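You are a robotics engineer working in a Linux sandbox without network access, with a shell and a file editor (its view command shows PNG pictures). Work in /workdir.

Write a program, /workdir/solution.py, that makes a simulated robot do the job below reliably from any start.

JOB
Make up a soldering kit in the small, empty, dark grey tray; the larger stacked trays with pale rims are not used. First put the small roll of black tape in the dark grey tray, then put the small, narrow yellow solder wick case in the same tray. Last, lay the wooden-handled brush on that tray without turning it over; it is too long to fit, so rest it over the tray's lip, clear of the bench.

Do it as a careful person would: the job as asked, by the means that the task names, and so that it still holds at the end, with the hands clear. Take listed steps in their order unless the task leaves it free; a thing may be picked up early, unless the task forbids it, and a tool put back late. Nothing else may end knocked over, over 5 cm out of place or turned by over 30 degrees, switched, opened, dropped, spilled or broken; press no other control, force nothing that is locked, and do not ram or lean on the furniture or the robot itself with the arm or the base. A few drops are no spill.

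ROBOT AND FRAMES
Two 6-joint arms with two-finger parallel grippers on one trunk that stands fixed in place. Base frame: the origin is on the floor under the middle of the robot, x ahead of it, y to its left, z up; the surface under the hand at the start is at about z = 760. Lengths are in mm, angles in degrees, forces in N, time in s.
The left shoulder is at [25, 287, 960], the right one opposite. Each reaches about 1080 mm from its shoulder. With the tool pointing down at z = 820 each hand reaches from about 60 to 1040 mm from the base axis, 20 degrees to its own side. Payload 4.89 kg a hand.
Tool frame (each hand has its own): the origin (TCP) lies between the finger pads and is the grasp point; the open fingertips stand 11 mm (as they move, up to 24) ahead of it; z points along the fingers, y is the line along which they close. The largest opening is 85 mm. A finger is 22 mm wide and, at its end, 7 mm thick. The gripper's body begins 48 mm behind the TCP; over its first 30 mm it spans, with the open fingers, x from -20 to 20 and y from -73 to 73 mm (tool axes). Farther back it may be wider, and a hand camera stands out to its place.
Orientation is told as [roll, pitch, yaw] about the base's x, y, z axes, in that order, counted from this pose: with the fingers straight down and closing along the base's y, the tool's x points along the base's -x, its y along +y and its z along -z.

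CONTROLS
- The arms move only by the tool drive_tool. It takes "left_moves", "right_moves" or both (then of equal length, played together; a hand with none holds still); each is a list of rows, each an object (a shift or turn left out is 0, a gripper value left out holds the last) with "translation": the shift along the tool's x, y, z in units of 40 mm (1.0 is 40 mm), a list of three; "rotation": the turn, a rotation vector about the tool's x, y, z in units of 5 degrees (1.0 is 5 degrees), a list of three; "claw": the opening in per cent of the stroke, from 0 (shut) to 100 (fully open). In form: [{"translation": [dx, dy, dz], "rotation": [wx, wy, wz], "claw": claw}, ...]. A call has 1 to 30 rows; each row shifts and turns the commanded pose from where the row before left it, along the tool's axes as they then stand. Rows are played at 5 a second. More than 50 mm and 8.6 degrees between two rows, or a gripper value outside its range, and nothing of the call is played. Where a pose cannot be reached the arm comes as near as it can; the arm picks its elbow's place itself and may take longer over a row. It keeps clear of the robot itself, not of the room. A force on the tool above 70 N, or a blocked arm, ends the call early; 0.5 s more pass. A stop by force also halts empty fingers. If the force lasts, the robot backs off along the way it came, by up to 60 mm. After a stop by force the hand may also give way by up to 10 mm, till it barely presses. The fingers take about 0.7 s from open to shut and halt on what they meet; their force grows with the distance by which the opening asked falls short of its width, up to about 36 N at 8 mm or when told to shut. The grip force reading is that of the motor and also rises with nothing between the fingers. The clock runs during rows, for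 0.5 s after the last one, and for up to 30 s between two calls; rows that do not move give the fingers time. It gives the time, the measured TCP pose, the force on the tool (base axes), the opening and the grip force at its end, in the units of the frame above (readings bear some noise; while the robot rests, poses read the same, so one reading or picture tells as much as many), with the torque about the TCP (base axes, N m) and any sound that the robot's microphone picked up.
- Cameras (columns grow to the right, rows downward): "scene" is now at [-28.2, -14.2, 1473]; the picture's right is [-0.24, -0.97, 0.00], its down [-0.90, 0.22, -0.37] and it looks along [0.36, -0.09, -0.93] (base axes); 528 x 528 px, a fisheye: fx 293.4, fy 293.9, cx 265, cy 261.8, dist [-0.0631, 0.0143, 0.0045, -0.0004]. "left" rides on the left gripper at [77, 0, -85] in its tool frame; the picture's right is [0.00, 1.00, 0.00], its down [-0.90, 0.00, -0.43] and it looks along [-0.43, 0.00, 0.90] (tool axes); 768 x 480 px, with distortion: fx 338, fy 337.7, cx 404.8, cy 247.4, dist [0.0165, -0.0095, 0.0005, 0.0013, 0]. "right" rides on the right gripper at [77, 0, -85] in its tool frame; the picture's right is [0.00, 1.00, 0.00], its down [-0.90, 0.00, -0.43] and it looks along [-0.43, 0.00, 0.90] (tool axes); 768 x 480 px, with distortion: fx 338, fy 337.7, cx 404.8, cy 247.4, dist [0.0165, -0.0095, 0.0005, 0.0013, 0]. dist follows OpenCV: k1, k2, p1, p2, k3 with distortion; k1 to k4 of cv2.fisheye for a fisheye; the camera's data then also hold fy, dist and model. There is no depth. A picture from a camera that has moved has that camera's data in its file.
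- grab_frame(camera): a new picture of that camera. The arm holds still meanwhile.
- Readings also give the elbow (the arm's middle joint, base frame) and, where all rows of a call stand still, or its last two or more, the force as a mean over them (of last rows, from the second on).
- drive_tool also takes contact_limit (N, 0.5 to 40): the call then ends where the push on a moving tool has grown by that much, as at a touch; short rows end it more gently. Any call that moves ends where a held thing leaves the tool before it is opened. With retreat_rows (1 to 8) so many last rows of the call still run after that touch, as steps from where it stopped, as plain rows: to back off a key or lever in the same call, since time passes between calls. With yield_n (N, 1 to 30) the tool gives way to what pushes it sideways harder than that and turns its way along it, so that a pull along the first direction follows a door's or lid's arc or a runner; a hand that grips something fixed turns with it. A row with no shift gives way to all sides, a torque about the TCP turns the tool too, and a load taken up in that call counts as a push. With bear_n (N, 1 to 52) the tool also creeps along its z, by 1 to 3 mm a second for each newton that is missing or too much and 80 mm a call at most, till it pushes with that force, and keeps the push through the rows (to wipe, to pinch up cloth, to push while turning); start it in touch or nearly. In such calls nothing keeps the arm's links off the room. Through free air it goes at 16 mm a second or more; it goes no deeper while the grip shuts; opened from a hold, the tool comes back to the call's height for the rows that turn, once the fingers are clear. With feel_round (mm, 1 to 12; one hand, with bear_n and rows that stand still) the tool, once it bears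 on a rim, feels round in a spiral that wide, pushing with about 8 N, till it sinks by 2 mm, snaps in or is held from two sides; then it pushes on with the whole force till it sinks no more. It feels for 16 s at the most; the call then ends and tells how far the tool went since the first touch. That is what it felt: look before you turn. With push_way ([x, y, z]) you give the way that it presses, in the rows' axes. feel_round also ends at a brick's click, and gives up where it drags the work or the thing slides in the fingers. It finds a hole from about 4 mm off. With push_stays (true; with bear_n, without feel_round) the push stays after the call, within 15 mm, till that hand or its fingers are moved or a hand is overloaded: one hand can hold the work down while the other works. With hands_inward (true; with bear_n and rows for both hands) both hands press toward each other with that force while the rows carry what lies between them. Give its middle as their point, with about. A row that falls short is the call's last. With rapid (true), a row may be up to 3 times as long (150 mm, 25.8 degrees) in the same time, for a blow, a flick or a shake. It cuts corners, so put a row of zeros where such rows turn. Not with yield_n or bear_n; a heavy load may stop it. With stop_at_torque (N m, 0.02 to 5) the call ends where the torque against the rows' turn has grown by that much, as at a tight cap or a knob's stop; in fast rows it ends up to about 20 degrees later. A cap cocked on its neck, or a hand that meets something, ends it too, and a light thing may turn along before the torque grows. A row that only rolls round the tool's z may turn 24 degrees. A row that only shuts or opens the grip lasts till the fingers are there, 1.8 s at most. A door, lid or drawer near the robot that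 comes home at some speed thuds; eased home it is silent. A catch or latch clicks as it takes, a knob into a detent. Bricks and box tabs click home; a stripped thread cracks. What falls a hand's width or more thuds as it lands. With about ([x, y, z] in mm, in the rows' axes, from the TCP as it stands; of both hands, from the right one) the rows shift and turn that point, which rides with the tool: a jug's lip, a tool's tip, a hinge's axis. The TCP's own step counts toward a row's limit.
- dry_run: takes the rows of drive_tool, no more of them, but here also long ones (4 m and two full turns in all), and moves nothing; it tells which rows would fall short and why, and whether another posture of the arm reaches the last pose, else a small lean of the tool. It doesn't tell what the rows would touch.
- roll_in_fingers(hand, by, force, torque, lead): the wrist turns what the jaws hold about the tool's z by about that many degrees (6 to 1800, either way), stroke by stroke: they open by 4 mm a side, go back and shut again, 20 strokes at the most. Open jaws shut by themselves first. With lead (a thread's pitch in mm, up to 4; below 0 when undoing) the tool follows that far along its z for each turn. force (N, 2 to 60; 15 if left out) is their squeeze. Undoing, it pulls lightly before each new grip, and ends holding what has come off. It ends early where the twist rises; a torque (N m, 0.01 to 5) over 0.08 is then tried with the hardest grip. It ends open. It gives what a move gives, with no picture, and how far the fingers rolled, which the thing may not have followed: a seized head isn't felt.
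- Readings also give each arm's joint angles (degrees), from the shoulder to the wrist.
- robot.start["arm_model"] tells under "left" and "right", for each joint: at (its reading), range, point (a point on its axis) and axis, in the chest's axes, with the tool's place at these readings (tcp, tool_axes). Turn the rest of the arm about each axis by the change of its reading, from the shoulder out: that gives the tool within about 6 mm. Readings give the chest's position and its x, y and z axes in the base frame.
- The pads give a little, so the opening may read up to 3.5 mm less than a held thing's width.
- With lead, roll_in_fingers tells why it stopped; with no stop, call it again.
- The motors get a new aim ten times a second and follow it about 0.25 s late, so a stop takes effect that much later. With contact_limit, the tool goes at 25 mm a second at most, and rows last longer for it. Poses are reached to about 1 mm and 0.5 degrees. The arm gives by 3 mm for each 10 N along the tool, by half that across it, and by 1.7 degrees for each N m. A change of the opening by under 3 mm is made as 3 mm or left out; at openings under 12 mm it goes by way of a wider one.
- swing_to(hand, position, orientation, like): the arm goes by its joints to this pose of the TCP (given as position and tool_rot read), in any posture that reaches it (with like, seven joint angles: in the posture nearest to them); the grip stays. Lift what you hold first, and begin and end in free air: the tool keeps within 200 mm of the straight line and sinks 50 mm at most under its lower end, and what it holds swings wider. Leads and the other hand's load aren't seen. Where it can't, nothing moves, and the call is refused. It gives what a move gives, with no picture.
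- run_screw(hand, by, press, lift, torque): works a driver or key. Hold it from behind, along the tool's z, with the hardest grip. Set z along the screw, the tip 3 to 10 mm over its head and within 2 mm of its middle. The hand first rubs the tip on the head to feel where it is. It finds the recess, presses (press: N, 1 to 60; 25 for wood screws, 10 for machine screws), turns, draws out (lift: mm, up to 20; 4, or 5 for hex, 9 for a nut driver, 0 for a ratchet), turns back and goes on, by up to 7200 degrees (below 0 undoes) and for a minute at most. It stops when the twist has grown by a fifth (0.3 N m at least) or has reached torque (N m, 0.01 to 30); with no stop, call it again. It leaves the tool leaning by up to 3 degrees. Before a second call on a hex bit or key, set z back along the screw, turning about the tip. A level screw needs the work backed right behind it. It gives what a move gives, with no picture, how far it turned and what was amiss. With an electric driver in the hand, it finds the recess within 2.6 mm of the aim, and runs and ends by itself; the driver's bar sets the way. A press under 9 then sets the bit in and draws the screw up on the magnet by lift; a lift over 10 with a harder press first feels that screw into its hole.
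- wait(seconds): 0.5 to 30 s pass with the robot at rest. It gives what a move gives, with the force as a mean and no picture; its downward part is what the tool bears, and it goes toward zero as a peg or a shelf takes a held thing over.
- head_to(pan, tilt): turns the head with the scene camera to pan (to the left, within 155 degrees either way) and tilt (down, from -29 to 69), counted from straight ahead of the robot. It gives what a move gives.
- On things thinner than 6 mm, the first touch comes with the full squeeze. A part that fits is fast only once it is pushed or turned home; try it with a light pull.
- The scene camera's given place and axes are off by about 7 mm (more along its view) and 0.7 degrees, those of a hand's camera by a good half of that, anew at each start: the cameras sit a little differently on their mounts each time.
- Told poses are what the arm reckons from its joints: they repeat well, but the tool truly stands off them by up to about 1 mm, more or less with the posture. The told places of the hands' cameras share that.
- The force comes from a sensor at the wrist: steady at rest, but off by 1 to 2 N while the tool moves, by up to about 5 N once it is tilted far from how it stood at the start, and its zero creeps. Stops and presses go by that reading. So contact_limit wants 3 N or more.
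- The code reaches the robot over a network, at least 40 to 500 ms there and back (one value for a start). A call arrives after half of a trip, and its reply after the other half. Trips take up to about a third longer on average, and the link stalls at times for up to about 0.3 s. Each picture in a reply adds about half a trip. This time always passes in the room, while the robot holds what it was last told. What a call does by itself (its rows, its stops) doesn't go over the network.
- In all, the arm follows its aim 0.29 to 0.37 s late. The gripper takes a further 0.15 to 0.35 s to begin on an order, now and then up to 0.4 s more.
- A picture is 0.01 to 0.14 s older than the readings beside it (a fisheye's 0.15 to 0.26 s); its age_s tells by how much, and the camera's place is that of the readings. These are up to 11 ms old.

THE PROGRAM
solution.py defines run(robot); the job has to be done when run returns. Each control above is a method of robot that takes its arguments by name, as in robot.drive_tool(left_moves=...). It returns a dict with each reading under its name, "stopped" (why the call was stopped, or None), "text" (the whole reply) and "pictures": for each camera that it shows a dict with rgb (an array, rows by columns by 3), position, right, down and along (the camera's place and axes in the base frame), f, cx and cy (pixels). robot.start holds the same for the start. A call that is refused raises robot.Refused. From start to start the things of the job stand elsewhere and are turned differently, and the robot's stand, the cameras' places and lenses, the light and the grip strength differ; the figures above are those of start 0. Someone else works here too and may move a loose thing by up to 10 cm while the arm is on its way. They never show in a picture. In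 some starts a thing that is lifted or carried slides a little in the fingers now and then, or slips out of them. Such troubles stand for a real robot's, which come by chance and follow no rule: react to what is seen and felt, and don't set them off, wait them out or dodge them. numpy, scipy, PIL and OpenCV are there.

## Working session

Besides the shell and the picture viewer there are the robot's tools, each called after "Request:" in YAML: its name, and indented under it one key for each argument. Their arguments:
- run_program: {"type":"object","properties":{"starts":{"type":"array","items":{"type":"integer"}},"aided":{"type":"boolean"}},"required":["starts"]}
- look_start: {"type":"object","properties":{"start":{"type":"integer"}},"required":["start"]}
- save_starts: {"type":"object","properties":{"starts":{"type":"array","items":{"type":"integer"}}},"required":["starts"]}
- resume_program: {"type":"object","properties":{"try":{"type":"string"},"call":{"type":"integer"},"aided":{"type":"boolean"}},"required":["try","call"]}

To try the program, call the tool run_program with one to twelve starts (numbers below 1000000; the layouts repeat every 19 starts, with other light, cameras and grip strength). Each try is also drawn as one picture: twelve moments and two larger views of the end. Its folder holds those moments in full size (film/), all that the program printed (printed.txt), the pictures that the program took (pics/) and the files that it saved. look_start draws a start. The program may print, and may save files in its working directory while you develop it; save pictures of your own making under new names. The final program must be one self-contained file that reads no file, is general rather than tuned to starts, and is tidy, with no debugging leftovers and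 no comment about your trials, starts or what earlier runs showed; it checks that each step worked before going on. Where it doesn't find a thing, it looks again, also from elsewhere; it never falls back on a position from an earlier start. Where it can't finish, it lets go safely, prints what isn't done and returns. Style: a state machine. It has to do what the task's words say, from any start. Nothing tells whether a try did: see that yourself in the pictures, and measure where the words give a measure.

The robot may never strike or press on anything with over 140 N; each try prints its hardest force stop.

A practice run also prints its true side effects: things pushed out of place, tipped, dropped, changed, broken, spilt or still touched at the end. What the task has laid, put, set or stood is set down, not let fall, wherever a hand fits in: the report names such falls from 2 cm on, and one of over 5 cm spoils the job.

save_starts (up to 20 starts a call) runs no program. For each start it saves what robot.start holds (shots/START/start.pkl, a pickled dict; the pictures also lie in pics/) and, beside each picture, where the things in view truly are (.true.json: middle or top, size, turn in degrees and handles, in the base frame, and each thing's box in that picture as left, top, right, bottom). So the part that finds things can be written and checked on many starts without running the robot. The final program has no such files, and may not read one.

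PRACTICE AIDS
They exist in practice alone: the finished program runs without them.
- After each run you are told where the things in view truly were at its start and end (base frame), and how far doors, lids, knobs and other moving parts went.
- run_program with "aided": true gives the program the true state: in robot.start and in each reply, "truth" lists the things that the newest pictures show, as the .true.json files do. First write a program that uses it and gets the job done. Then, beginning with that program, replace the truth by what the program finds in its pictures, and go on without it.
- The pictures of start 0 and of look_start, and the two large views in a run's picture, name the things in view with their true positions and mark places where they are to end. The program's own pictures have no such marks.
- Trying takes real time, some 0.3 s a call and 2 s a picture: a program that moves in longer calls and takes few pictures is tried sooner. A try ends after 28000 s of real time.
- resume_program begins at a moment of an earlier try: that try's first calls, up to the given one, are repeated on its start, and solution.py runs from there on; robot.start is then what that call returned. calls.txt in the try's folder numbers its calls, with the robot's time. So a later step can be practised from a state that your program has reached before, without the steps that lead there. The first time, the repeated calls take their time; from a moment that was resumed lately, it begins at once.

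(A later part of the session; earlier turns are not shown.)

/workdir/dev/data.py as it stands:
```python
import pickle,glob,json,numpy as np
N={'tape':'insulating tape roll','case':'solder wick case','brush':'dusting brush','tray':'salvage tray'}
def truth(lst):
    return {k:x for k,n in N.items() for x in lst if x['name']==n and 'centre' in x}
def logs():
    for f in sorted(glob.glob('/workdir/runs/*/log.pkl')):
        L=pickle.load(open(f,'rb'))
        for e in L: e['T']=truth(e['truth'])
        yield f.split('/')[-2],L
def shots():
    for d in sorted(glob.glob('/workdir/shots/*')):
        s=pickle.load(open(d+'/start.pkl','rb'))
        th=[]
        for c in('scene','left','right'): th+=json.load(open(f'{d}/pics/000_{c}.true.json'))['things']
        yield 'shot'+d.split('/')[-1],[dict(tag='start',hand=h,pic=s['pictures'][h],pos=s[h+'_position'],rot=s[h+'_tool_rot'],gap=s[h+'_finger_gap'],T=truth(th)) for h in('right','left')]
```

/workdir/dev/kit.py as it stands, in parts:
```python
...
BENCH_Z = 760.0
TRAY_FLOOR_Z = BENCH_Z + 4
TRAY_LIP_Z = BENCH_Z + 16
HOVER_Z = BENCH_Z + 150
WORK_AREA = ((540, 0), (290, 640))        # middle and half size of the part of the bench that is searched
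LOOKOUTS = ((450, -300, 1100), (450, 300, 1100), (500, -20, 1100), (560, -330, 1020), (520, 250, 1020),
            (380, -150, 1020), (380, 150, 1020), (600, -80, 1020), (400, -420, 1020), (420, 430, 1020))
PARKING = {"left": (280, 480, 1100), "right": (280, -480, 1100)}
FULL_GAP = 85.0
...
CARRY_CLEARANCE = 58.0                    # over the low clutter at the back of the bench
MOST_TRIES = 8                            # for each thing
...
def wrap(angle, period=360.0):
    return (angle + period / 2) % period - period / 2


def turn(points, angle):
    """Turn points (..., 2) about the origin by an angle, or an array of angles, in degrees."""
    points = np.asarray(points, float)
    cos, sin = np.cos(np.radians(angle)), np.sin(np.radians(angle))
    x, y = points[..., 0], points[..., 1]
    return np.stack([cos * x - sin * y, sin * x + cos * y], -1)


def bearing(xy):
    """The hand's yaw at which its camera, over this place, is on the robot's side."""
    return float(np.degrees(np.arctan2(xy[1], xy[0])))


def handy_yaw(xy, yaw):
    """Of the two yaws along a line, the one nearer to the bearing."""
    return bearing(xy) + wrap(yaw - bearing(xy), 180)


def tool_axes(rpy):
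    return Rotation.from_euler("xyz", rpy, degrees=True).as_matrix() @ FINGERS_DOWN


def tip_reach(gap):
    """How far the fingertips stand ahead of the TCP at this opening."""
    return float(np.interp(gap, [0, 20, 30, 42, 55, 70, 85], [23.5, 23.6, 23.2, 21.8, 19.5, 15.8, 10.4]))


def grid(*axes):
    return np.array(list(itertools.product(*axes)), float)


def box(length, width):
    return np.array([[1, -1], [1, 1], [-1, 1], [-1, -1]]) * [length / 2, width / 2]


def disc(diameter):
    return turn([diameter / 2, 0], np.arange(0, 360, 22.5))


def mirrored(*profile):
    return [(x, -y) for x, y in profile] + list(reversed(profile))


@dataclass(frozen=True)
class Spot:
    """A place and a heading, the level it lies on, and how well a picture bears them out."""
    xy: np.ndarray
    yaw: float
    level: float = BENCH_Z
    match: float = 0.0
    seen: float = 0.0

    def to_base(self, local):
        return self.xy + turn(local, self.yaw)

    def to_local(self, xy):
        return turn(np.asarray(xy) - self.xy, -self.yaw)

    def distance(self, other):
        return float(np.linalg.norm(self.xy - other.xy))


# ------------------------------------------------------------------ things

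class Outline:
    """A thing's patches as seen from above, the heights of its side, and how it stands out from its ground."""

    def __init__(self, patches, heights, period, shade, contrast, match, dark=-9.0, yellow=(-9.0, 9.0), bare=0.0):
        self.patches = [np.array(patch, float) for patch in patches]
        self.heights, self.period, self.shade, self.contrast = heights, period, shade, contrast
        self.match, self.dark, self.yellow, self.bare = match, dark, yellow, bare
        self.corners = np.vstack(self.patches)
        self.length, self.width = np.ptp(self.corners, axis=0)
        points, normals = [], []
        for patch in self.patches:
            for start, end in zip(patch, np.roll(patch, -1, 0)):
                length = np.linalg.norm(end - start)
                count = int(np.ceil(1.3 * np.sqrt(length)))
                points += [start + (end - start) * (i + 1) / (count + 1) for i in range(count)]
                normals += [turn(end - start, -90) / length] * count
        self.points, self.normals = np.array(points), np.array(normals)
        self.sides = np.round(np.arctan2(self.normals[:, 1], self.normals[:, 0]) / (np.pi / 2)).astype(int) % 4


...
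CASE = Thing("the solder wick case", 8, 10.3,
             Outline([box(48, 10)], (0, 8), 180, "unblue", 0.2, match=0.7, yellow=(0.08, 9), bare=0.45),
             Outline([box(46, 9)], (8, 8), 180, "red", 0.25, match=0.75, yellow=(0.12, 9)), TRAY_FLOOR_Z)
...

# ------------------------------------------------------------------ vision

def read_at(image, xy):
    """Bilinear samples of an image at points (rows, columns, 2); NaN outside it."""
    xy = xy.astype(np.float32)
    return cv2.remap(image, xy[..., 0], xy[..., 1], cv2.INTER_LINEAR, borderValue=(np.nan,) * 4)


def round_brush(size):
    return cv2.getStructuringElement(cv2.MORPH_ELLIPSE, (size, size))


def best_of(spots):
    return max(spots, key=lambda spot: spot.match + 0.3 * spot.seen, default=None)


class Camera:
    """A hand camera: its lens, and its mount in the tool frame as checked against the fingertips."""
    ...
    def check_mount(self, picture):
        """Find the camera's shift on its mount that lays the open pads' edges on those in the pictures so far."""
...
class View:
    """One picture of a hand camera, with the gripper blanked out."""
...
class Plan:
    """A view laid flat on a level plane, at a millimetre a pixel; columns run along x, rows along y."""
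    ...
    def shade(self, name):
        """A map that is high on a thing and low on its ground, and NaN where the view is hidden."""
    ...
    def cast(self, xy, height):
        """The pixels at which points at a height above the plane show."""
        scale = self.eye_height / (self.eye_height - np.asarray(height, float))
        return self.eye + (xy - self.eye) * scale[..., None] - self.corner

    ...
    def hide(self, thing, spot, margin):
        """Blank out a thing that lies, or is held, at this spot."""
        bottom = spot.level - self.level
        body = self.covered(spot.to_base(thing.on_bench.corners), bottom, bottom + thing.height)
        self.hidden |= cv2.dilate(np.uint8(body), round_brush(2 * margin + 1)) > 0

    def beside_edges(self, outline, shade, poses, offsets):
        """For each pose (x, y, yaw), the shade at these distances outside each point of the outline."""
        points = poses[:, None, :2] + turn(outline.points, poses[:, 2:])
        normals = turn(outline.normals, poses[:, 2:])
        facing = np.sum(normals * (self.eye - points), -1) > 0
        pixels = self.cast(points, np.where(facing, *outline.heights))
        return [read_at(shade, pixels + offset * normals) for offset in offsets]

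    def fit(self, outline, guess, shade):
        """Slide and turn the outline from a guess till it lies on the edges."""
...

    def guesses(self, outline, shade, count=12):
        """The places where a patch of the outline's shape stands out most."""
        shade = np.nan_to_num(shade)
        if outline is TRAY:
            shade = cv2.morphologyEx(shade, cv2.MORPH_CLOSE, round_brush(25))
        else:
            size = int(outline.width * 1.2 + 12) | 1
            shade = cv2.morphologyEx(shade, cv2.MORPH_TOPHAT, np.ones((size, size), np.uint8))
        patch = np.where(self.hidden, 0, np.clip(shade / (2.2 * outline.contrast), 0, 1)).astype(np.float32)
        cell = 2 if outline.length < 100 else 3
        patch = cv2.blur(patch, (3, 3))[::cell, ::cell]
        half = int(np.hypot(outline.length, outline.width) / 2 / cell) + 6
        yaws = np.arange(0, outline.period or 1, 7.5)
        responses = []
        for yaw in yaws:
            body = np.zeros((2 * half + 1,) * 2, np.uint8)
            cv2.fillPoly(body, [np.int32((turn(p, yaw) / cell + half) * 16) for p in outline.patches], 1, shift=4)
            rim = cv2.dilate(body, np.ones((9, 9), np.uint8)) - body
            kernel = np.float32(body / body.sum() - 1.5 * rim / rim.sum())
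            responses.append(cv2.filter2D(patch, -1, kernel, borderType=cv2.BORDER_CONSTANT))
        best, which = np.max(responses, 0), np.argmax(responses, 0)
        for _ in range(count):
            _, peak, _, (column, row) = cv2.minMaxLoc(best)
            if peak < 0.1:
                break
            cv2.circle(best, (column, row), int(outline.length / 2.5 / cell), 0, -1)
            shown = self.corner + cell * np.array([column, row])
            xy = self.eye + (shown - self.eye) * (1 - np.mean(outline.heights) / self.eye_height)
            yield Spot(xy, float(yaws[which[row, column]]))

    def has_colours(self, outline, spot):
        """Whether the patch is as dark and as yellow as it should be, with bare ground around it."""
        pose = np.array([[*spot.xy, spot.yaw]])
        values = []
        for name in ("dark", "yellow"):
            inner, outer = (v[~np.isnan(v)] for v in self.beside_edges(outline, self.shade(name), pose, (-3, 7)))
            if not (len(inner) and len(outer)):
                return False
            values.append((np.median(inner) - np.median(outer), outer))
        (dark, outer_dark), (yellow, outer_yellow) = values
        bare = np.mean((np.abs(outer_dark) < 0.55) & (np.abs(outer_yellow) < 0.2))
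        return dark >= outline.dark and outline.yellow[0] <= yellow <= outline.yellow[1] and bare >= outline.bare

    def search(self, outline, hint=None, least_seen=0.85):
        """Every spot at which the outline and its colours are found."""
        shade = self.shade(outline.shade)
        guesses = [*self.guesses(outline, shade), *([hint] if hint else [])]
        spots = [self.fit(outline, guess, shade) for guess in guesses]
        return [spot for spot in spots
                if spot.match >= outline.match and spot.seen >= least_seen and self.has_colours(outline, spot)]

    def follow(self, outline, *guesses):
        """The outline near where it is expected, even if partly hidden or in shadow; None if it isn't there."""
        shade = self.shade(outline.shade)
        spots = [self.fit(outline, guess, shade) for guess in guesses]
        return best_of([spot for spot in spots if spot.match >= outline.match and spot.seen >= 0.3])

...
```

```bash
cd /workdir/dev; python - <<'E'
s=open('kit.py').read()
a=s.index('    def guesses(self'); b=s.index('    def has_colours')
s=s[:a]+'''    def guesses(self, outline, shade, count=8):
        """The places and turns, on a coarse grid, at which most of the outline lies on edges."""
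        cell = 2 if outline.length < 100 else 3
        pad = int(outline.length / cell)
        rows, columns = shade[::cell, ::cell].shape
        places = self.corner + cell * np.stack(np.meshgrid(np.arange(columns), np.arange(rows)), -1)
        footprint = np.minimum(*(read_at(shade, self.cast(places, height)) for height in outline.heights))
        footprint = np.pad(footprint / outline.contrast, pad, constant_values=np.nan)

        def shifted(offset):
            column, row = pad + np.round(offset / cell).astype(int)
            return footprint[row:row + rows, column:column + columns]

        yaws, scores = np.arange(0, outline.period or 1, 7.5), []
        for yaw in yaws:
            sides = np.zeros((4, rows, columns), np.float32)
            reaches = turn(outline.normals, yaw) * (cell + 1.5)
            for point, reach, side in zip(turn(outline.points, yaw), reaches, outline.sides):
                sides[side] += np.fmin(np.fmax(shifted(point - reach) - shifted(point + reach), 0), 1)
            sides /= np.bincount(outline.sides)[:, None, None]
            scores.append((sides.mean(0) + sides.min(0)) / 2)
        best, which = cv2.blur(np.max(scores, 0), (3, 3)), np.argmax(scores, 0)
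        for _ in range(count):
            _, peak, _, (column, row) = cv2.minMaxLoc(best)
            if peak < 0.25:
                break
            cv2.circle(best, (column, row), int(outline.length / 3 / cell), 0, -1)
            yield Spot(places[row, column], float(yaws[which[row, column]]))

'''+s[b:]
open('kit.py','w').write(s)
E
python ev3.py
```

```text
140.90241408348083 [(('brush', 'MISS'), 1), (('brush', 'TP'), 28), (('brush2', 'TP'), 16), (('case', 'FP'), 8), (('case', 'TP'), 41), (('case2', 'TP'), 24), (('tape', 'TP'), 34), (('tape2', 'TP'), 32), (('tray', 'TP'), 60)]
case FP 003_start10 23 check 108.1 0.74 1.0 [ 496. -238.]
case FP 003_start12 23 check 112.5 0.77 1.0 [ 654. -171.]
brush2 TP 003_start12 24 final 4.2 0.98 1.0 [ 585. -145.]
case FP 003_start16 1 survey 838.9 0.86 1.0 [806. 462.]
tape TP 003_start16 2 hover 8.2 1.0 1.0 [ 593. -383.]
brush MISS 003_start6 0 survey 0 0.53 1.0 True
case FP 003_start6 1 survey 633.4 0.74 1.0 [749. 409.]
tape TP 003_start6 2 hover 7.3 1.0 1.0 [ 528. -291.]
case TP 003_start6 2 hover 9.5 1.0 1.0 [ 559. -185.]
case FP 003_start6 20 check 108.6 0.75 1.0 [ 528. -113.]
tape TP 003_start7 2 hover 5.0 1.0 1.0 [ 499. -494.]
case FP 003_start7 21 final 158.4 0.7 1.0 [ 675. -181.]
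tape TP 003_start8 2 hover 5.8 1.0 1.0 [ 561. -186.]
case FP 003_start8 20 check 111.9 0.7 1.0 [ 405. -158.]
case FP shot3 1 start 294.5 0.71 1.0 [ 681. -120.]
```

```bash
cd /workdir/dev; cat > ev4.py <<'E'
import os; os.environ['OPENBLAS_NUM_THREADS']='1'
import sys,time; sys.path.insert(0,'/workdir/dev')
from data import *
from kit import *
import multiprocessing as mp
cv2.setNumThreads(1)
def looks(P,outline,spot):
    pose = np.array([[*spot.xy, spot.yaw]]); values=[]
    for name in ("dark", "yellow"):
        inner, outer = (v[~np.isnan(v)] for v in P.beside_edges(outline, P.shade(name), pose, (-3, 7)))
        values.append((np.median(inner) - np.median(outer), outer))
    (dark, od), (yellow, oy) = values
    return np.round([dark,yellow,np.mean((np.abs(od) < 0.55) & (np.abs(oy) < 0.2))],2)
def work(a):
    name,L=a; rows=[]; cams={}
    for i,e in enumerate(L):
        h=e['hand']
        cam=cams.setdefault(h,Camera(e['pic'],e['pos'],e['rot']))
        if e['gap']>84 and not cam.checked: cam.check_mount(e['pic'])
        if e['tag'] in('lifted','carried','preplace'): continue
        V=View(cam,e['pic'],e['gap'])
        P=Plan(V,*WORK_AREA) if e['tag'] in('survey','start') else Plan(V,e['pos'][:2],170)
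        t=e['T'].get('case')
        for f in P.search(CASE.on_bench):
            d=np.linalg.norm(f.xy-t['centre'][:2]) if t else 999
            c=(f.xy-P.corner).astype(int); im=np.pad(np.clip(np.exp(P.log)*180,0,255).astype(np.uint8),((40,40),(40,40),(0,0)))[c[1]:c[1]+80,c[0]:c[0]+80]
            rows.append((d<16,round(f.match,2),name,i,e['tag'],round(f.seen,2),looks(P,CASE.on_bench,f),im))
    return rows
if __name__=='__main__':
    with mp.Pool(2) as p: rows=sum(p.imap(work,itertools.chain(logs(),shots())),[])
    tp=sorted([r for r in rows if r[0]],key=lambda r:r[1])[:10]; fp=sorted([r for r in rows if not r[0]],key=lambda r:-r[1])[:10]
    for r in tp+fp: print(*r[:-1])
    cv2.imwrite('z.png',cv2.resize(np.vstack([np.hstack([r[-1] for r in R]+[np.zeros((80,80,3),np.uint8)]*(10-len(R))) for R in(tp,fp)])[...,::-1],None,fx=1.8,fy=1.8))
E
python ev4.py
```

```text
True 0.79 003_start12 9 near 1.0 [0.15 0.27 1.  ]
True 0.83 003_start12 12 near 1.0 [0.11 0.22 1.  ]
True 0.91 003_start12 8 hover 1.0 [0.11 0.24 1.  ]
True 0.93 003_start12 11 hover 1.0 [0.12 0.2  1.  ]
True 0.93 003_start16 0 survey 1.0 [0.   0.17 1.  ]
True 0.93 003_start8 1 survey 1.0 [0.73 0.49 1.  ]
True 0.97 003_start7 8 hover 1.0 [0.04 0.18 1.  ]
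True 1.0 003_start10 0 survey 1.0 [0.51 0.69 1.  ]
True 1.0 003_start10 7 check 0.93 [0.75 0.51 1.  ]
True 1.0 003_start10 8 hover 1.0 [0.52 1.14 1.  ]
False 0.86 003_start16 1 survey 1.0 [1.11 0.28 0.57]
False 0.78 003_start10 0 survey 1.0 [0.49 0.23 0.87]
False 0.77 003_start12 23 check 1.0 [0.48 0.18 0.73]
False 0.76 shot2 1 start 1.0 [0.5  0.14 0.93]
False 0.75 003_start6 20 check 1.0 [0.48 0.31 0.77]
False 0.74 003_start10 23 check 1.0 [0.59 0.28 0.7 ]
False 0.74 003_start6 1 survey 1.0 [0.35 0.49 0.47]
False 0.74 shot8 1 start 1.0 [0.6  0.26 0.47]
False 0.73 003_start7 0 survey 1.0 [0.52 0.23 0.87]
False 0.73 003_start8 1 survey 1.0 [0.86 0.29 0.53]
```

View /workdir/dev/z.png

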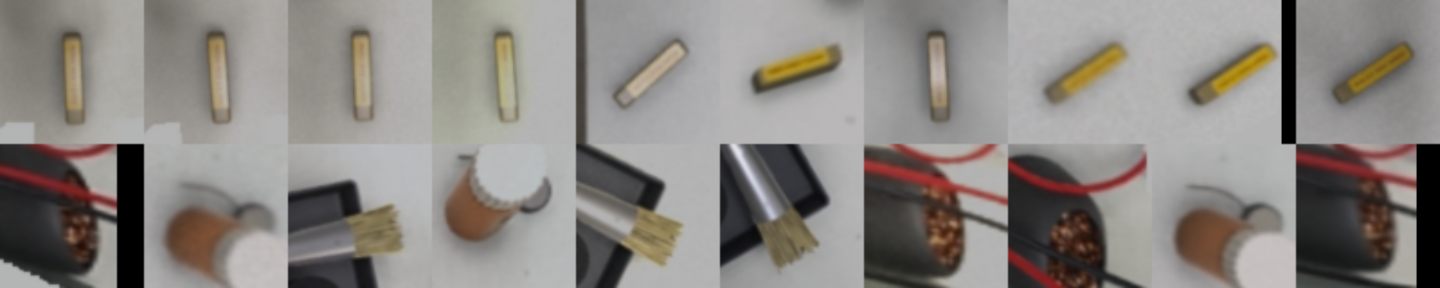

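```bash
cd /workdir/dev; python - <<'E'
s=open('kit.py').read()
a=s.index('class Outline:'); b=s.index('        self.corners = np.vstack')
s=s[:a]+'''class Outline:
    """A thing's patches as seen from above, and how they stand out from their ground.

    heights: of the edges that face the camera, and of those that face away
    period: the turn after which it looks the same (0: round)
    shade, contrast: the map in which its edges show, and by how much
    match: the least share of the outline that has to lie on such edges
    dark, yellow: how dark it is at least, and the range of its yellowness
    bare: how much it counts that the ground around it is bare
    """

    def __init__(self, patches, heights, period, shade, contrast, match, dark=-9.0, yellow=(-9.0, 9.0), bare=0.0):
        self.patches = [np.array(patch, float) for patch in patches]
        self.heights, self.period, self.shade, self.contrast = heights, period, shade, contrast
        self.match, self.dark, self.yellow, self.bare = match, dark, yellow, bare
'''+s[b:]
a=s.index('@dataclass(frozen=True)\nclass Thing'); b=s.index('# ------------------------------------------------------------------ vision')
s=s[:a]+'''@dataclass(frozen=True)
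class Thing:
    name: str
    height: float
    width: float                          # between the fingers
    on_bench: Outline
    on_tray: Outline = None
    rest_z: float = TRAY_FLOOR_Z          # of its underside, once it is in place


WOOD_AND_BRISTLES = [mirrored((-77, 3.5), (-70, 8.3), (-60, 9), (7, 7.3)), mirrored((54, 9.5), (76, 11.5))]
TRAY_INSIDE = np.array([124.0, 84.0])

TRAY = Thing("the dark grey tray", 16, 90,
             Outline([box(130, 90)], (0, 16), 180, "dark", 0.5, match=0.62, dark=0.8, yellow=(-0.4, 0.15)))
TAPE = Thing("the tape", 16, 35.5,
             Outline([disc(35.5)], (0, 16), 0, "dark", 0.6, match=0.8, dark=1.0, yellow=(-0.25, 0.25), bare=0.3),
             Outline([disc(35.5)], (0, 16), 0, "dark", 0.25, match=0.6, dark=0.2))
CASE = Thing("the solder wick case", 8, 10.3,
             Outline([box(48, 10)], (0, 8), 180, "unblue", 0.2, match=0.76, yellow=(0.08, 9), bare=0.6),
             Outline([box(46, 9)], (8, 8), 180, "red", 0.25, match=0.75, yellow=(0.12, 9)))
BRUSH = Thing("the brush", 12, 18.0,
              Outline(WOOD_AND_BRISTLES, (6, 6), 360, "yellow", 0.15, match=0.66, yellow=(0.25, 9), bare=0.2),
              Outline(WOOD_AND_BRISTLES, (6, 6), 360, "yellow", 0.15, match=0.66, yellow=(0.2, 9)), TRAY_LIP_Z - 1)
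KIT = (TAPE, CASE, BRUSH)


'''+s[b:]
a=s.index('    def has_colours'); b=s.index('    def follow')
s=s[:a]+'''    def likeness(self, outline, spot):
        """From 0 to 1: whether the patch is as dark and as yellow as it should be, with bare ground around it."""
        pose = np.array([[*spot.xy, spot.yaw]])
        values = []
        for name in ("dark", "yellow"):
            inner, outer = (v[~np.isnan(v)] for v in self.beside_edges(outline, self.shade(name), pose, (-3, 7)))
            if not (len(inner) and len(outer)):
                return 0.0
            values.append((np.median(inner) - np.median(outer), outer))
        (dark, outer_dark), (yellow, outer_yellow) = values
        if dark < outline.dark or not outline.yellow[0] <= yellow <= outline.yellow[1]:
            return 0.0
        return 1 - outline.bare * np.mean((np.abs(outer_dark) > 0.55) | (np.abs(outer_yellow) > 0.2))

    def search(self, outline, slack=0.0, least_seen=0.85):
        """The spot at which the outline and its colours match best; None if they match nowhere."""
        shade = self.shade(outline.shade)
        spots = [self.fit(outline, guess, shade) for guess in self.guesses(outline, shade)]
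        spots = [replace(spot, match=spot.match * self.likeness(outline, spot))
                 for spot in spots if spot.seen >= least_seen and spot.match >= outline.match - slack]
        return best_of(spot for spot in spots if spot.match >= outline.match - slack)

'''+s[b:]
s=s.replace("return best_of([spot for spot in spots if spot.match >= outline.match and spot.seen >= 0.3])","return best_of(spot for spot in spots if spot.match >= outline.match - 0.05 and spot.seen >= 0.3)")
s=s.replace('''    return max(spots, key=lambda spot: spot.match + 0.3 * spot.seen, default=None)''','''    return max(filter(None, spots), key=lambda spot: spot.match + 0.3 * spot.seen, default=None)''')
s=s.replace('round_brush','round_kernel')
s+='''

# ------------------------------------------------------------------- hands

class Blocked(Exception):
    """A move through free air was stopped."""


class Hand:
    """One arm with its gripper and its camera; the fingers always point down."""

    def __init__(self, robot, side):
        self.robot, self.side = robot, side
        self.load = None
        self.read(robot.start)
        self.camera = Camera(robot.start["pictures"][side], self.position, self.rpy)
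        self.view_of(robot.start["pictures"][side])

    def read(self, reply):
        self.position = np.array(reply[f"{self.side}_position"], float)
        self.rpy = np.array(reply[f"{self.side}_tool_rot"], float)
        self.gap = reply[f"{self.side}_finger_gap"]
        self.spot, self.z = Spot(self.position[:2], self.rpy[2]), self.position[2]

    def view_of(self, picture):
        if self.gap > FULL_GAP - 1 and not self.camera.checked:
            self.camera.check_mount(picture)
        return View(self.camera, picture, self.gap)

    def look(self):
        return self.view_of(self.robot.grab_frame(camera=self.side)["pictures"][self.side])

    def play(self, rows, **options):
        """Play the rows, and note a load that is lost on the way; gives the reason for any other stop."""
        for first in range(0, len(rows), 30):
            reply = self.robot.drive_tool(**{f"{self.side}_moves": rows[first:first + 30]}, **options)
            self.read(reply)
            slipped = "left the tool" in (reply["stopped"] or "")
            if slipped or (self.load and self.gap < 0.55 * self.load.width):
                self.load = None
                return None
            if reply["stopped"]:
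                return reply["stopped"]
        return None

    def rows_to(self, spot, z, weights, **extra):
        """Rows along the straight line to a pose, each as long as its weight."""
        shift, twist = np.array([*spot.xy, z]) - self.position, np.array([0, 0, spot.yaw]) - self.rpy
        shares = np.cumsum([0, *weights]) / np.sum(weights)
        axes = [tool_axes(self.rpy + twist * share) for share in shares]
        return [{"translation": (before.T @ shift * share / 40).tolist(),
                 "rotation": (Rotation.from_matrix(before.T @ after).as_rotvec(degrees=True) / 5).tolist(), **extra}
                for before, after, share in zip(axes, axes[1:], np.diff(shares))]

    def rows_needed(self, spot, z, stride):
        return max(np.linalg.norm([*spot.xy, z] - self.position) / stride, abs(spot.yaw - self.spot.yaw) / 8, 1)

    def move(self, spot, z, gap=None):
        """Go straight to a pose through free air, easing in and out."""
        needed = self.rows_needed(spot, z, 25 if self.load else 40)
        weights = [0.4, *[1] * int(np.ceil(needed - 1)), 0.5, 0.15]
        claw = {} if gap is None else {"claw": 100 * gap / FULL_GAP}
        stopped = self.play(self.rows_to(spot, z, weights, **claw))
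        if stopped:
            raise Blocked(stopped)

    def lower(self, spot, z, gently=False):
        """Go down by feel; whether the hand got there without touching anything."""
        stride, limit = (0.8, 3) if gently else (4, 5)
        rows = self.rows_to(spot, z, [1] * int(np.ceil(self.rows_needed(spot, z, stride))))
        return self.play(rows, contact_limit=limit) is None

    def rise(self, z):
        if self.z < z - 5:
            self.move(self.spot, z)

    def shut_on(self, thing):
        """Shut the fingers; whether what stops them is as wide as the thing."""
        self.play([{"claw": 0}])
        self.load = thing if 0.65 * thing.width < self.gap < thing.width + 5 else None
        return self.load is not None

    def open_to(self, gap):
        self.load = None
        self.play([{"claw": 100 * gap / FULL_GAP}])

    def park(self):
        *xy, z = PARKING[self.side]
        place = Spot(np.array(xy, float), 0.0)
        if self.spot.distance(place) > 10:
            self.rise(HOVER_Z)
            self.move(place, z, FULL_GAP)


# --------------------------------------------------------------------- job

class State(Enum):
    SURVEY = auto()
    SEARCH = auto()
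    INSPECT = auto()
    LOCATE = auto()
    REACH = auto()
    GRIP = auto()
    CARRY = auto()
    SET_DOWN = auto()
    PUT_BACK = auto()
    FINISH = auto()
    END = auto()


class Job:
    """The state machine: each state is the method of its name, which gives the next state."""

    def __init__(self, robot):
        self.robot = robot
        self.hands = {side: Hand(robot, side) for side in ("left", "right")}
        self.hand = self.hands["right"]
        self.thing = TRAY                 # what is being looked for or handled
        self.spots = {}                   # where each thing was last seen
        self.done = {}                    # the things that are in place, with their spots in the tray's frame
        self.laid = set()                 # things that were set down by touch, but not yet seen in place
        self.tries = Counter()
        self.lookouts = []                # still to be tried in this search
        self.slack = 0.0                  # by how much a match may fall short in this search
        self.grasp = self.opening = None  # the hand's spot and gap for taking the thing
        self.balked = []                  # grasps at which the fingers met something
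        self.in_hand = None               # the held thing in the hand's frame, its level counted from the TCP
        self.trouble = None

    def run(self):
        state = State.SURVEY
        while state is not State.END:
            try:
                state = getattr(self, state.name.lower())()
            except (Blocked, self.robot.Refused) as error:
                state = State.END if state is State.FINISH else self.give_up(f"a move failed: {error}")
        for thing in KIT:
            print(f"{thing.name}: {'in place' if thing in self.done else 'NOT DONE'}")
        if self.trouble:
            print(f"stopped early: {self.trouble}")

    # States

    def survey(self):
        """Look over the bench with both hands."""
        for side, (*xy, z) in (("left", LOOKOUTS[1]), ("right", LOOKOUTS[0])):
            self.hands[side].move(Spot(np.array(xy, float), 0.0), z, FULL_GAP)
            plan = Plan(self.hands[side].look(), *WORK_AREA)
            for thing in (TRAY, *KIT):
                self.spots[thing] = best_of([self.spots.get(thing), plan.search(thing.on_bench)])
        self.use("right")
        return self.turn_to(TRAY)

    def search(self):
        """Look for a missing thing from the next lookout."""
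        if not self.lookouts:
            return self.give_up(f"{self.thing.name} was not found")
        (*xy, z), self.slack = self.lookouts.pop(0)
        if abs(xy[1]) > 160:
            self.use("left" if xy[1] > 0 else "right")
        self.hand.move(Spot(np.array(xy, float), 0.0), z, FULL_GAP)
        if not self.sight(self.hand.look(), *WORK_AREA):
            return State.SEARCH
        return State.INSPECT if self.thing is TRAY else State.LOCATE

    def inspect(self):
        """Look into the tray, and go on with the first thing that isn't in its place."""
        for twist in (0, 45, -45):
            view = self.hover(twist)
            if view is None:
                return State.SEARCH
            self.check_contents(view)
            if not self.laid:
                break
        for thing in self.laid:
            self.done[thing] = self.slot(thing)
        self.laid.clear()
        missing = [thing for thing in KIT if thing not in self.done]
        return self.turn_to(missing[0]) if missing else State.FINISH

    def locate(self):
        """Pin the thing down from close above, and choose a grasp with room for the fingers."""
        if self.tries[self.thing] >= MOST_TRIES:
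            return self.give_up(f"{self.thing.name} could not be put in its place")
        self.use(self.side_for(self.spots[self.thing]))
        view = self.hover()
        if view is None:
            return State.SEARCH
        self.tries[self.thing] += 1
        self.grasp, self.opening = self.choose_grasp(view)
        return State.REACH

    def reach(self):
        """Bring the open fingers down round the thing, with a last look on the way."""
        hand, thing, spot = self.hand, self.thing, self.spots[self.thing]
        z = spot.level + tip_reach(thing.width) + 1.3
        hand.move(self.grasp, HOVER_Z, self.opening)
        if hand.lower(self.grasp, z + 26):
            outline = thing.on_bench if spot.level == BENCH_Z else thing.on_tray
            seen = Plan(hand.look(), spot.xy, 110, spot.level).follow(outline, spot)
            if seen and seen.distance(spot) < 7:
                self.spots[thing], self.grasp = seen, replace(self.grasp, xy=self.grasp.xy + seen.xy - spot.xy)
            elif self.tries[thing] <= 2:
                return self.start_over("is no longer where it was")
            if hand.lower(self.grasp, z + 18) and hand.lower(self.grasp, z + 5):
                hand.lower(self.grasp, z, gently=True)
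        if hand.z > z + 3:
            self.balked.append(self.grasp)
            return self.start_over("was not reached: the hand met something")
        return State.GRIP

    def grip(self):
        """Shut the fingers, lift the thing and see how it sits in them."""
        hand, thing, spot = self.hand, self.thing, self.spots[self.thing]
        if not hand.shut_on(thing):
            return self.start_over("was not between the fingers")
        along = hand.spot.to_local(spot.xy)[0]
        facing = 0.0 if abs(wrap(spot.yaw - hand.spot.yaw)) < 90 else 180.0
        self.in_hand = Spot(np.array([along, 0.0]), facing, spot.level - hand.z)
        hand.move(hand.spot, self.carry_z())
        if not hand.load:
            return self.start_over("slipped out while it was lifted")
        self.check_hold(hand.look(), thing.on_bench)
        return State.CARRY

    def carry(self):
        """Bring the thing over its place, and follow the tray if it stands elsewhere by now."""
        hand = self.hand
        for _ in range(4):
            hand.rise(self.carry_z())
            if hand.load:
                hand.move(self.aim(), self.carry_z())
            if not hand.load:
                return self.start_over("slipped out on the way", self.held_spot())
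            if not self.check_aim(hand.look()):
                break
            if self.aim().distance(hand.spot) < 10:
                return State.SET_DOWN
        return State.PUT_BACK

    def set_down(self):
        """Lower the thing till it rests, and let go only if it rests where it should."""
        hand, thing, aim = self.hand, self.thing, self.aim()
        z = thing.rest_z - self.in_hand.level
        free = hand.lower(aim, z + 24)
        if free and hand.load:
            free = hand.lower(aim, z + 6)
        if free and hand.load:
            free = hand.lower(aim, z - 7, gently=True)
        if not hand.load:
            return self.start_over("slipped out over the tray", self.held_spot())
        rests = not free and abs(hand.z - z) < 5
        on_target = self.check_aim(hand.look()) and self.aim().distance(hand.spot) < 6
        self.tries[thing, State.SET_DOWN] += 1
        if not (rests and on_target) and (free or self.tries[thing, State.SET_DOWN] < 3):
            return State.CARRY if self.tries[thing, State.SET_DOWN] < MOST_TRIES else State.PUT_BACK
        self.spots[thing] = self.held_spot()
        self.let_go()
        if rests and on_target:
            self.laid.add(thing)
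        return self.turn_to(TRAY)

    def put_back(self):
        """Set the held thing down where it was taken."""
        hand = self.hand
        hand.rise(self.carry_z())
        hand.move(self.grasp, self.carry_z())
        z = self.spots[self.thing].level - self.in_hand.level
        if hand.lower(self.grasp, z + 6):
            hand.lower(self.grasp, z - 6, gently=True)
        self.let_go()
        return State.FINISH if self.trouble else self.turn_to(TRAY)

    def finish(self):
        """Take the hands clear."""
        if self.hand.load:
            self.hand.lower(self.hand.spot, BENCH_Z - self.in_hand.level - 2)
            self.let_go()
        for hand in self.hands.values():
            hand.park()
        return State.END

    # Transitions

    def turn_to(self, thing):
        """Begin with a thing at the spot where it was last seen, with a fresh list of lookouts to fall back on."""
        self.thing, self.slack, spot = thing, 0.0, self.spots[thing]
        nearest = sorted(LOOKOUTS, key=lambda lookout: np.linalg.norm(lookout[:2] - spot.xy)) if spot else LOOKOUTS
        self.lookouts = [(lookout, slack) for slack in (0.0, 0.15) for lookout in nearest]
        if spot is None:
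            return State.SEARCH
        return State.INSPECT if thing is TRAY else State.LOCATE

    def start_over(self, what, fell_at=None):
        print(f"{self.thing.name} {what}; looking again")
        if fell_at:
            self.spots[self.thing] = fell_at
        if self.hand.gap < self.opening - 3:
            self.hand.open_to(self.opening)
        self.hand.rise(HOVER_Z)
        return self.turn_to(self.thing)

    def give_up(self, why):
        first, self.trouble = self.trouble is None, why
        return State.PUT_BACK if first and self.hand.load else State.FINISH

    # Looking

    def use(self, side):
        self.hand = self.hands[side]
        self.hands["left" if side == "right" else "right"].park()

    def side_for(self, spot):
        """The hand at work, unless the thing or the tray lies too far on the other side."""
        ys = np.array([spot.xy[1], self.spots[TRAY].xy[1]])
        if np.all(ys < 150 if self.hand.side == "right" else ys > -150):
            return self.hand.side
        return "left" if ys.sum() > 0 else "right"

    def hover(self, twist=0.0):
        """A view from close above the thing, whose spot it corrects; None if it isn't to be seen there."""
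        for _ in range(3):
            spot = self.spots[self.thing]
            yaw = bearing(spot.xy) + twist if twist or self.thing in (TRAY, TAPE) else handy_yaw(spot.xy, spot.yaw)
            self.hand.move(Spot(spot.xy, yaw), HOVER_Z, FULL_GAP)
            view = self.hand.look()
            if not self.sight(view, spot.xy, 190, least_seen=0.7):
                return None
            if self.spots[self.thing].distance(spot) < 30:
                return view
        return None

    def sight(self, view, middle, half, least_seen=0.85):
        """Look for the thing on the bench and, once it has been handled, on the tray; whether it was found."""
        thing = self.thing
        spot = Plan(view, middle, half).search(thing.on_bench, self.slack, least_seen)
        if self.tries[thing]:
            spot = self.on_tray(view, thing) or spot
        if spot:
            self.note(thing, spot)
        return spot is not None

    def note(self, thing, spot):
        before = self.spots[thing]
        if thing is TRAY and before:
            spot = replace(spot, yaw=before.yaw + wrap(spot.yaw - before.yaw, 180))
        self.spots[thing] = spot

    def on_tray(self, view, thing):
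        """The thing's spot if it lies in or on the tray."""
        tray = self.spots[TRAY]
        if thing is BRUSH:
            spot = Plan(view, tray.xy, 160, thing.rest_z).search(thing.on_tray, self.slack)
            return spot if spot and np.all(np.abs(tray.to_local(spot.xy)) < TRAY_INSIDE / 2 + 3) else None
        inside = tray.to_base(box(*(TRAY_INSIDE - 2)))
        return Plan(view, tray.xy, 90, thing.rest_z, inside).search(thing.on_tray, self.slack, least_seen=0.55)

    def check_contents(self, view):
        """Note which of the things handled so far are seen in their places, or seen to be out of them."""
        tray = self.spots[TRAY]
        for thing in KIT:
            if thing in self.done and BRUSH in self.laid or not self.tries[thing]:
                continue
            spot = self.on_tray(view, thing) or Plan(view, tray.xy, 190).search(thing.on_bench)
            if spot is None:
                continue
            self.laid.discard(thing)
            self.spots[thing] = spot
            local = Spot(tray.to_local(spot.xy), spot.yaw - tray.yaw, spot.level)
            if self.in_place(thing, local):
                self.done[thing] = local
            else:
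                self.done.pop(thing, None)

    def check_hold(self, view, outline):
        """Measure how far along the fingers' pads the held thing sits."""
        held = self.held_spot()
        reach = int(outline.length / 2.5 // 8) * 8
        guesses = [replace(held, xy=held.to_base([along, 0])) for along in range(-reach, reach + 1, 8)]
        seen = Plan(view, held.xy, 150, held.level).follow(outline, *guesses)
        if seen:
            along, across = self.hand.spot.to_local(seen.xy)
            if abs(across) < 4:
                self.in_hand = replace(self.in_hand, xy=np.array([along, 0.0]))

    def check_aim(self, view):
        """Measure the held thing and the tray under it once more; whether the tray was seen."""
        self.check_hold(view, self.thing.on_tray)
        tray = self.spots[TRAY]
        plan = Plan(view, tray.xy, 190)
        plan.hide(self.thing, self.held_spot(), 4)
        seen = plan.follow(TRAY.on_bench, tray) or plan.search(TRAY.on_bench, least_seen=0.4)
        if seen:
            self.note(TRAY, seen)
        return seen is not None

    # Planning

    def choose_grasp(self, view):
        """The hand's spot and opening that leave the fingers the most room."""
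        thing, spot, tray = self.thing, self.spots[self.thing], self.spots[TRAY]
        plan = Plan(view, spot.xy, 110, spot.level)
        plan.hide(thing, spot, 5)
        room = plan.room()
        if thing is TAPE:
            options = [(Spot(spot.xy, bearing(spot.xy) + twist), abs(twist) / 300) for twist in range(-90, 90, 15)]
        else:
            yaw = handy_yaw(spot.xy, spot.yaw)
            options = [(Spot(spot.to_base([along, 0]), yaw), abs(along) / 30) for along in (0, -6, 6, -12, 12)]

        def cost(grasp, extra, opening):
            across = np.linspace(thing.width / 2 + 3, opening / 2 + 11, 7)
            points = grasp.to_base(grid(np.linspace(-11, 11, 7), [*across, *-across]))
            free = read_at(room, plan.cast(points, 0)[None])[0]
            from_wall = np.abs(np.max(np.abs(tray.to_local(points)) - TRAY_INSIDE / 2 - 1.5, axis=1)) - 1.5
            balked = sum(grasp.distance(old) < 5 and abs(wrap(grasp.yaw - old.yaw, 180)) < 20 for old in self.balked)
            return np.mean(np.clip(5 - np.fmin(free, from_wall), 0, None) ** 2) + extra + 2 * balked

        choices = [(grasp, extra + (19 - spare) / 40, thing.width + spare)
                   for grasp, extra in options for spare in (19, 10)]
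        grasp, _, opening = min(choices, key=lambda choice: cost(*choice))
        return grasp, opening

    def slot(self, thing):
        """The thing's place in the tray's frame: tape and case share one half, the brush bridges the other."""
        if thing is TAPE:
            return Spot(np.array([25.0, 19.0]), 90.0)
        along, across = self.done[TAPE].xy
        if thing is CASE:
            return Spot(np.array([-28 * np.sign(along), (16 if abs(along) > 19 else -18) * np.sign(across)]), 0.0)
        return Spot(np.array([0.0, -np.clip(38 - abs(across), 18, 28) * np.sign(across)]), 0.0)

    def in_place(self, thing, local):
        """Whether a thing at this spot in the tray's frame may stay there."""
        if local.level != thing.rest_z:
            return False
        corners = local.to_base(thing.on_bench.corners)
        if thing is BRUSH:
            over_both_lips = min(corners[:, 0].max(), -corners[:, 0].min()) > TRAY_INSIDE[0] / 2 + 4
            return over_both_lips and np.abs(corners[:, 1]).max() < TRAY_INSIDE[1] / 2 + 3
        inside = np.all(np.abs(corners) < TRAY_INSIDE / 2 + 3)
        return inside and (thing is CASE or abs(local.xy[1]) > 10)

    def aim(self):
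        """The hand's spot that puts the held thing over its place."""
        tray, slot = self.spots[TRAY], self.slot(self.thing)
        xy = tray.to_base(slot.xy)
        yaw = handy_yaw(xy, tray.yaw + slot.yaw)
        if abs(wrap(yaw - self.hand.spot.yaw)) > 160 and abs(self.hand.spot.yaw - bearing(xy)) < 110:
            yaw = self.hand.spot.yaw + wrap(yaw - self.hand.spot.yaw, 180)
        return Spot(xy - turn(self.in_hand.xy, yaw), yaw)

    def held_spot(self):
        hand = self.hand
        return Spot(hand.spot.to_base(self.in_hand.xy), hand.spot.yaw + self.in_hand.yaw,
                    hand.z + self.in_hand.level)

    def carry_z(self):
        return BENCH_Z + CARRY_CLEARANCE - self.in_hand.level

    def let_go(self):
        self.hand.open_to(self.hand.gap + 8)
        self.hand.move(self.hand.spot, self.hand.z + 45)
        self.hand.rise(HOVER_Z)


def run(robot):
    Job(robot).run()
'''
open('kit.py','w').write(s)
E
cat > tail.py <<'E'


# ---- development wrapper
import pickle as _pickle, time as _time, traceback as _tb
_NAMES = {'insulating tape roll': 'tape', 'solder wick case': 'case', 'dusting brush': 'brush', 'salvage tray': 'tray'}


class _Logged:
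    def __init__(self, robot):
        self.robot, self.start, self.Refused, self.log, self.state = robot, robot.start, robot.Refused, [], ''

    def __getattr__(self, name):
        def call(**kw):
            reply = getattr(self.robot, name)(**kw)
            self.log.append((name, kw, reply, self.state))
            return reply
        return call


def run(robot):
    logged = _Logged(robot)
    job = Job(logged)
    trace = open('trace.txt', 'w')
    for state in State:
        name = state.name.lower()
        if hasattr(job, name):
            def traced(method=getattr(job, name), name=name):
                logged.state = name
                t0 = _time.process_time()
                result = method()
                h, s = job.hand, job.spots.get(job.thing)
                print(len(logged.log), name, '->', result.name, job.thing.name[4:9], h.side[0], h.position, h.spot.yaw, 'gap', h.gap,
                      s and ('spot', s.xy.round(1).tolist(), round(float(s.yaw)), round(float(s.level)), round(float(s.match), 2), round(s.seen, 2)),
                      job.in_hand and h.load and ('held', job.in_hand.xy.round(1)[0].item()), 'cal', h.camera.checked,
                      'cpu %.1f' % (_time.process_time() - t0), file=trace, flush=True)
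                return result
            setattr(job, name, traced)
    try:
        job.run()
    finally:
        _pickle.dump((dict(robot.start), logged.log), open('replies.pkl', 'wb'))
E
cat kit.py tail.py > ../solution.py; python -c "import kit"; python - <<'E'
import pickle
s=pickle.load(open('/workdir/shots/0/start.pkl','rb')); print(s['arm_model']['right']['range'])
E
```

```text
[[-170.0, 170.0], [-95.0, 112.0], [0.0, 0.0], [2.0, 164.0], [-66.0, 273.0], [-170.0, 170.0], [-175.0, 175.0]]
```

Request:
run_program:
  starts: [1,10,12]
  aided: true

```text
start 1: the program ran to its end; ended at 167 s after 75 calls; force stops 0; side effects: none; picture: runs/004_start1/film.png
truly, at the start (base frame, mm): insulating tape roll middle [417.0, -286.0, 768.0], turned -167.0 degrees; salvage tray top [395.0, -18.0, 764.0], turned -6.0 degrees; solder wick case middle [374.0, -162.0, 764.0], turned 111.0 degrees; dusting brush middle [461.0, 189.0, 766.0], turned -152.0 degrees; salvage tray middle [395.0, -18.0, 768.0], turned -6.0 degrees; ballpoint pen middle [769.0, 257.0, 827.0], turned 89.0 degrees; gel pen middle [757.0, 251.0, 815.0], turned 84.0 degrees; foam-lined tray middle [703.0, -446.0, 778.0], turned 94.0 degrees; foam-lined tray middle [680.0, -448.0, 766.0], turned 97.0 degrees; pen cup middle [751.0, 264.0, 790.0], turned 90.0 degrees; red test lead middle [784.0, 366.0, 821.0]; flux carton middle [626.0, 235.0, 782.0], turned 82.0 degrees; glue carton middle [635.0, 343.0, 781.0], turned 85.0 degrees; black test lead middle [742.0, 439.0, 832.0]; six-lobe screwdriver middle [918.0, 220.0, 858.0], turned 90.0 degrees; pry hook middle [916.0, 306.0, 827.0], turned 88.0 degrees
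truly, at the end (base frame, mm): insulating tape roll middle [369.0, -34.0, 772.0], turned -49.0 degrees; salvage tray top [395.0, -18.0, 764.0], turned -6.0 degrees; solder wick case middle [422.0, -38.0, 768.0], turned 175.0 degrees; dusting brush middle [393.0, 2.0, 781.0], turned 175.0 degrees; salvage tray middle [395.0, -18.0, 768.0], turned -6.0 degrees; video cord middle [350.0, -667.0, 850.0]; monitor middle [435.0, -790.0, 974.0], turned 90.0 degrees; mini computer middle [460.0, -582.0, 779.0], turned 90.0 degrees; multimeter dial middle [665.0, 525.0, 926.0], turned to 0.0 degrees (shut 0.0, open 180.0); multimeter middle [661.0, 526.0, 908.0], turned 89.0 degrees
truly, parts that move: parts box lid turns from 0 (shut) to 175 (open) degrees: -0 at the start, -0 to -0 on the way, -0 at the end; multimeter dial turns from 0 (shut) to 180 (open) degrees: 0 at the start, 0 to 0 on the way, 0 at the end
the tape: in place
the solder wick case: in place
the brush: in place

start 10: the program ran to its end; ended at 142 s after 74 calls; force stops 0; side effects: none; picture: runs/004_start10/film.png
truly, at the start (base frame, mm): insulating tape roll middle [510.0, -501.0, 768.0], turned -177.0 degrees; salvage tray top [439.0, -286.0, 764.0], turned -120.0 degrees; solder wick case middle [577.0, -276.0, 764.0], turned 146.0 degrees; dusting brush middle [616.0, 17.0, 766.0], turned -19.0 degrees; salvage tray middle [439.0, -286.0, 768.0], turned -120.0 degrees; video cord middle [400.0, -767.0, 850.0]; mini computer middle [510.0, -682.0, 779.0], turned 90.0 degrees; monitor middle [485.0, -890.0, 974.0], turned 90.0 degrees; rosin lid middle [663.0, -172.0, 803.0], turned 90.0 degrees; flux carton middle [676.0, 135.0, 782.0], turned 82.0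 degrees; rosin pot middle [663.0, -172.0, 779.0], turned 90.0 degrees; coin buzzer middle [678.0, -187.0, 762.0], turned 90.0 degrees; gel pen middle [807.0, 151.0, 815.0], turned 84.0 degrees; ballpoint pen middle [819.0, 157.0, 827.0], turned 89.0 degrees; glue carton middle [685.0, 243.0, 781.0], turned 85.0 degrees; pen cup middle [801.0, 164.0, 790.0], turned 90.0 degrees
truly, at the end (base frame, mm): insulating tape roll middle [437.0, -256.0, 772.0], turned -162.0 degrees; salvage tray top [439.0, -286.0, 764.0], turned -120.0 degrees; solder wick case middle [411.0, -302.0, 768.0], turned 60.0 degrees; dusting brush middle [459.0, -295.0, 781.0], turned -119.0 degrees; salvage tray middle [439.0, -286.0, 768.0], turned -120.0 degrees; video cord middle [400.0, -767.0, 850.0]; mini computer middle [510.0, -682.0, 779.0], turned 90.0 degrees
truly, parts that move: multimeter dial turns from 0 (shut) to 180 (open) degrees: 0 at the start, 0 to 0 on the way, 0 at the end; parts box lid turns from 0 (shut) to 175 (open) degrees: -0 at the start, -0 to -0 on the way, -0 at the end
the tape: in place
the solder wick case: in place
the brush: in place

start 12: the program ran to its end; ended at 171 s after 83 calls; force stops 0; side effects: none; picture: runs/004_start12/film.png
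truly, at the start (base frame, mm): insulating tape roll middle [507.0, -356.0, 768.0], turned -140.0 degrees; salvage tray top [585.0, -127.0, 764.0], turned 168.0 degrees; solder wick case middle [495.0, -268.0, 764.0], turned 88.0 degrees; dusting brush middle [507.0, 164.0, 766.0], turned 38.0 degrees; salvage tray middle [585.0, -127.0, 768.0], turned 168.0 degrees; mini computer middle [560.0, -632.0, 779.0], turned 90.0 degrees; foam-lined tray middle [780.0, -498.0, 766.0], turned 97.0 degrees; flux carton middle [726.0, 185.0, 782.0], turned 82.0 degrees; foam-lined tray middle [803.0, -496.0, 778.0], turned 94.0 degrees; rosin lid middle [713.0, -122.0, 803.0], turned 90.0 degrees; rosin pot middle [713.0, -122.0, 779.0], turned 90.0 degrees; coin buzzer middle [728.0, -137.0, 762.0], turned 90.0 degrees; glue carton middle [735.0, 293.0, 781.0], turned 85.0 degrees; video cord middle [450.0, -717.0, 850.0]; gel pen middle [857.0, 201.0, 815.0], turned 84.0 degrees; ballpoint pen middle [869.0, 207.0, 827.0], turned 89.0 degrees
truly, at the end (base frame, mm): insulating tape roll middle [556.0, -141.0, 772.0], turned 153.0 degrees; salvage tray top [585.0, -127.0, 764.0], turned 168.0 degrees; solder wick case middle [610.0, -150.0, 768.0], turned 168.0 degrees; dusting brush middle [589.0, -108.0, 781.0], turned -11.0 degrees; salvage tray middle [585.0, -127.0, 768.0], turned 168.0 degrees; video cord middle [450.0, -717.0, 850.0]; monitor middle [535.0, -840.0, 974.0], turned 90.0 degrees
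truly, parts that move: multimeter dial turns from 0 (shut) to 180 (open) degrees: 0 at the start, 0 to 0 on the way, 0 at the end; parts box lid turns from 0 (shut) to 175 (open) degrees: -0 at the start, -0 to -0 on the way, -0 at the end
the solder wick case is no longer where it was; looking again
the tape: in place
the solder wick case: in place
the brush: in place
```

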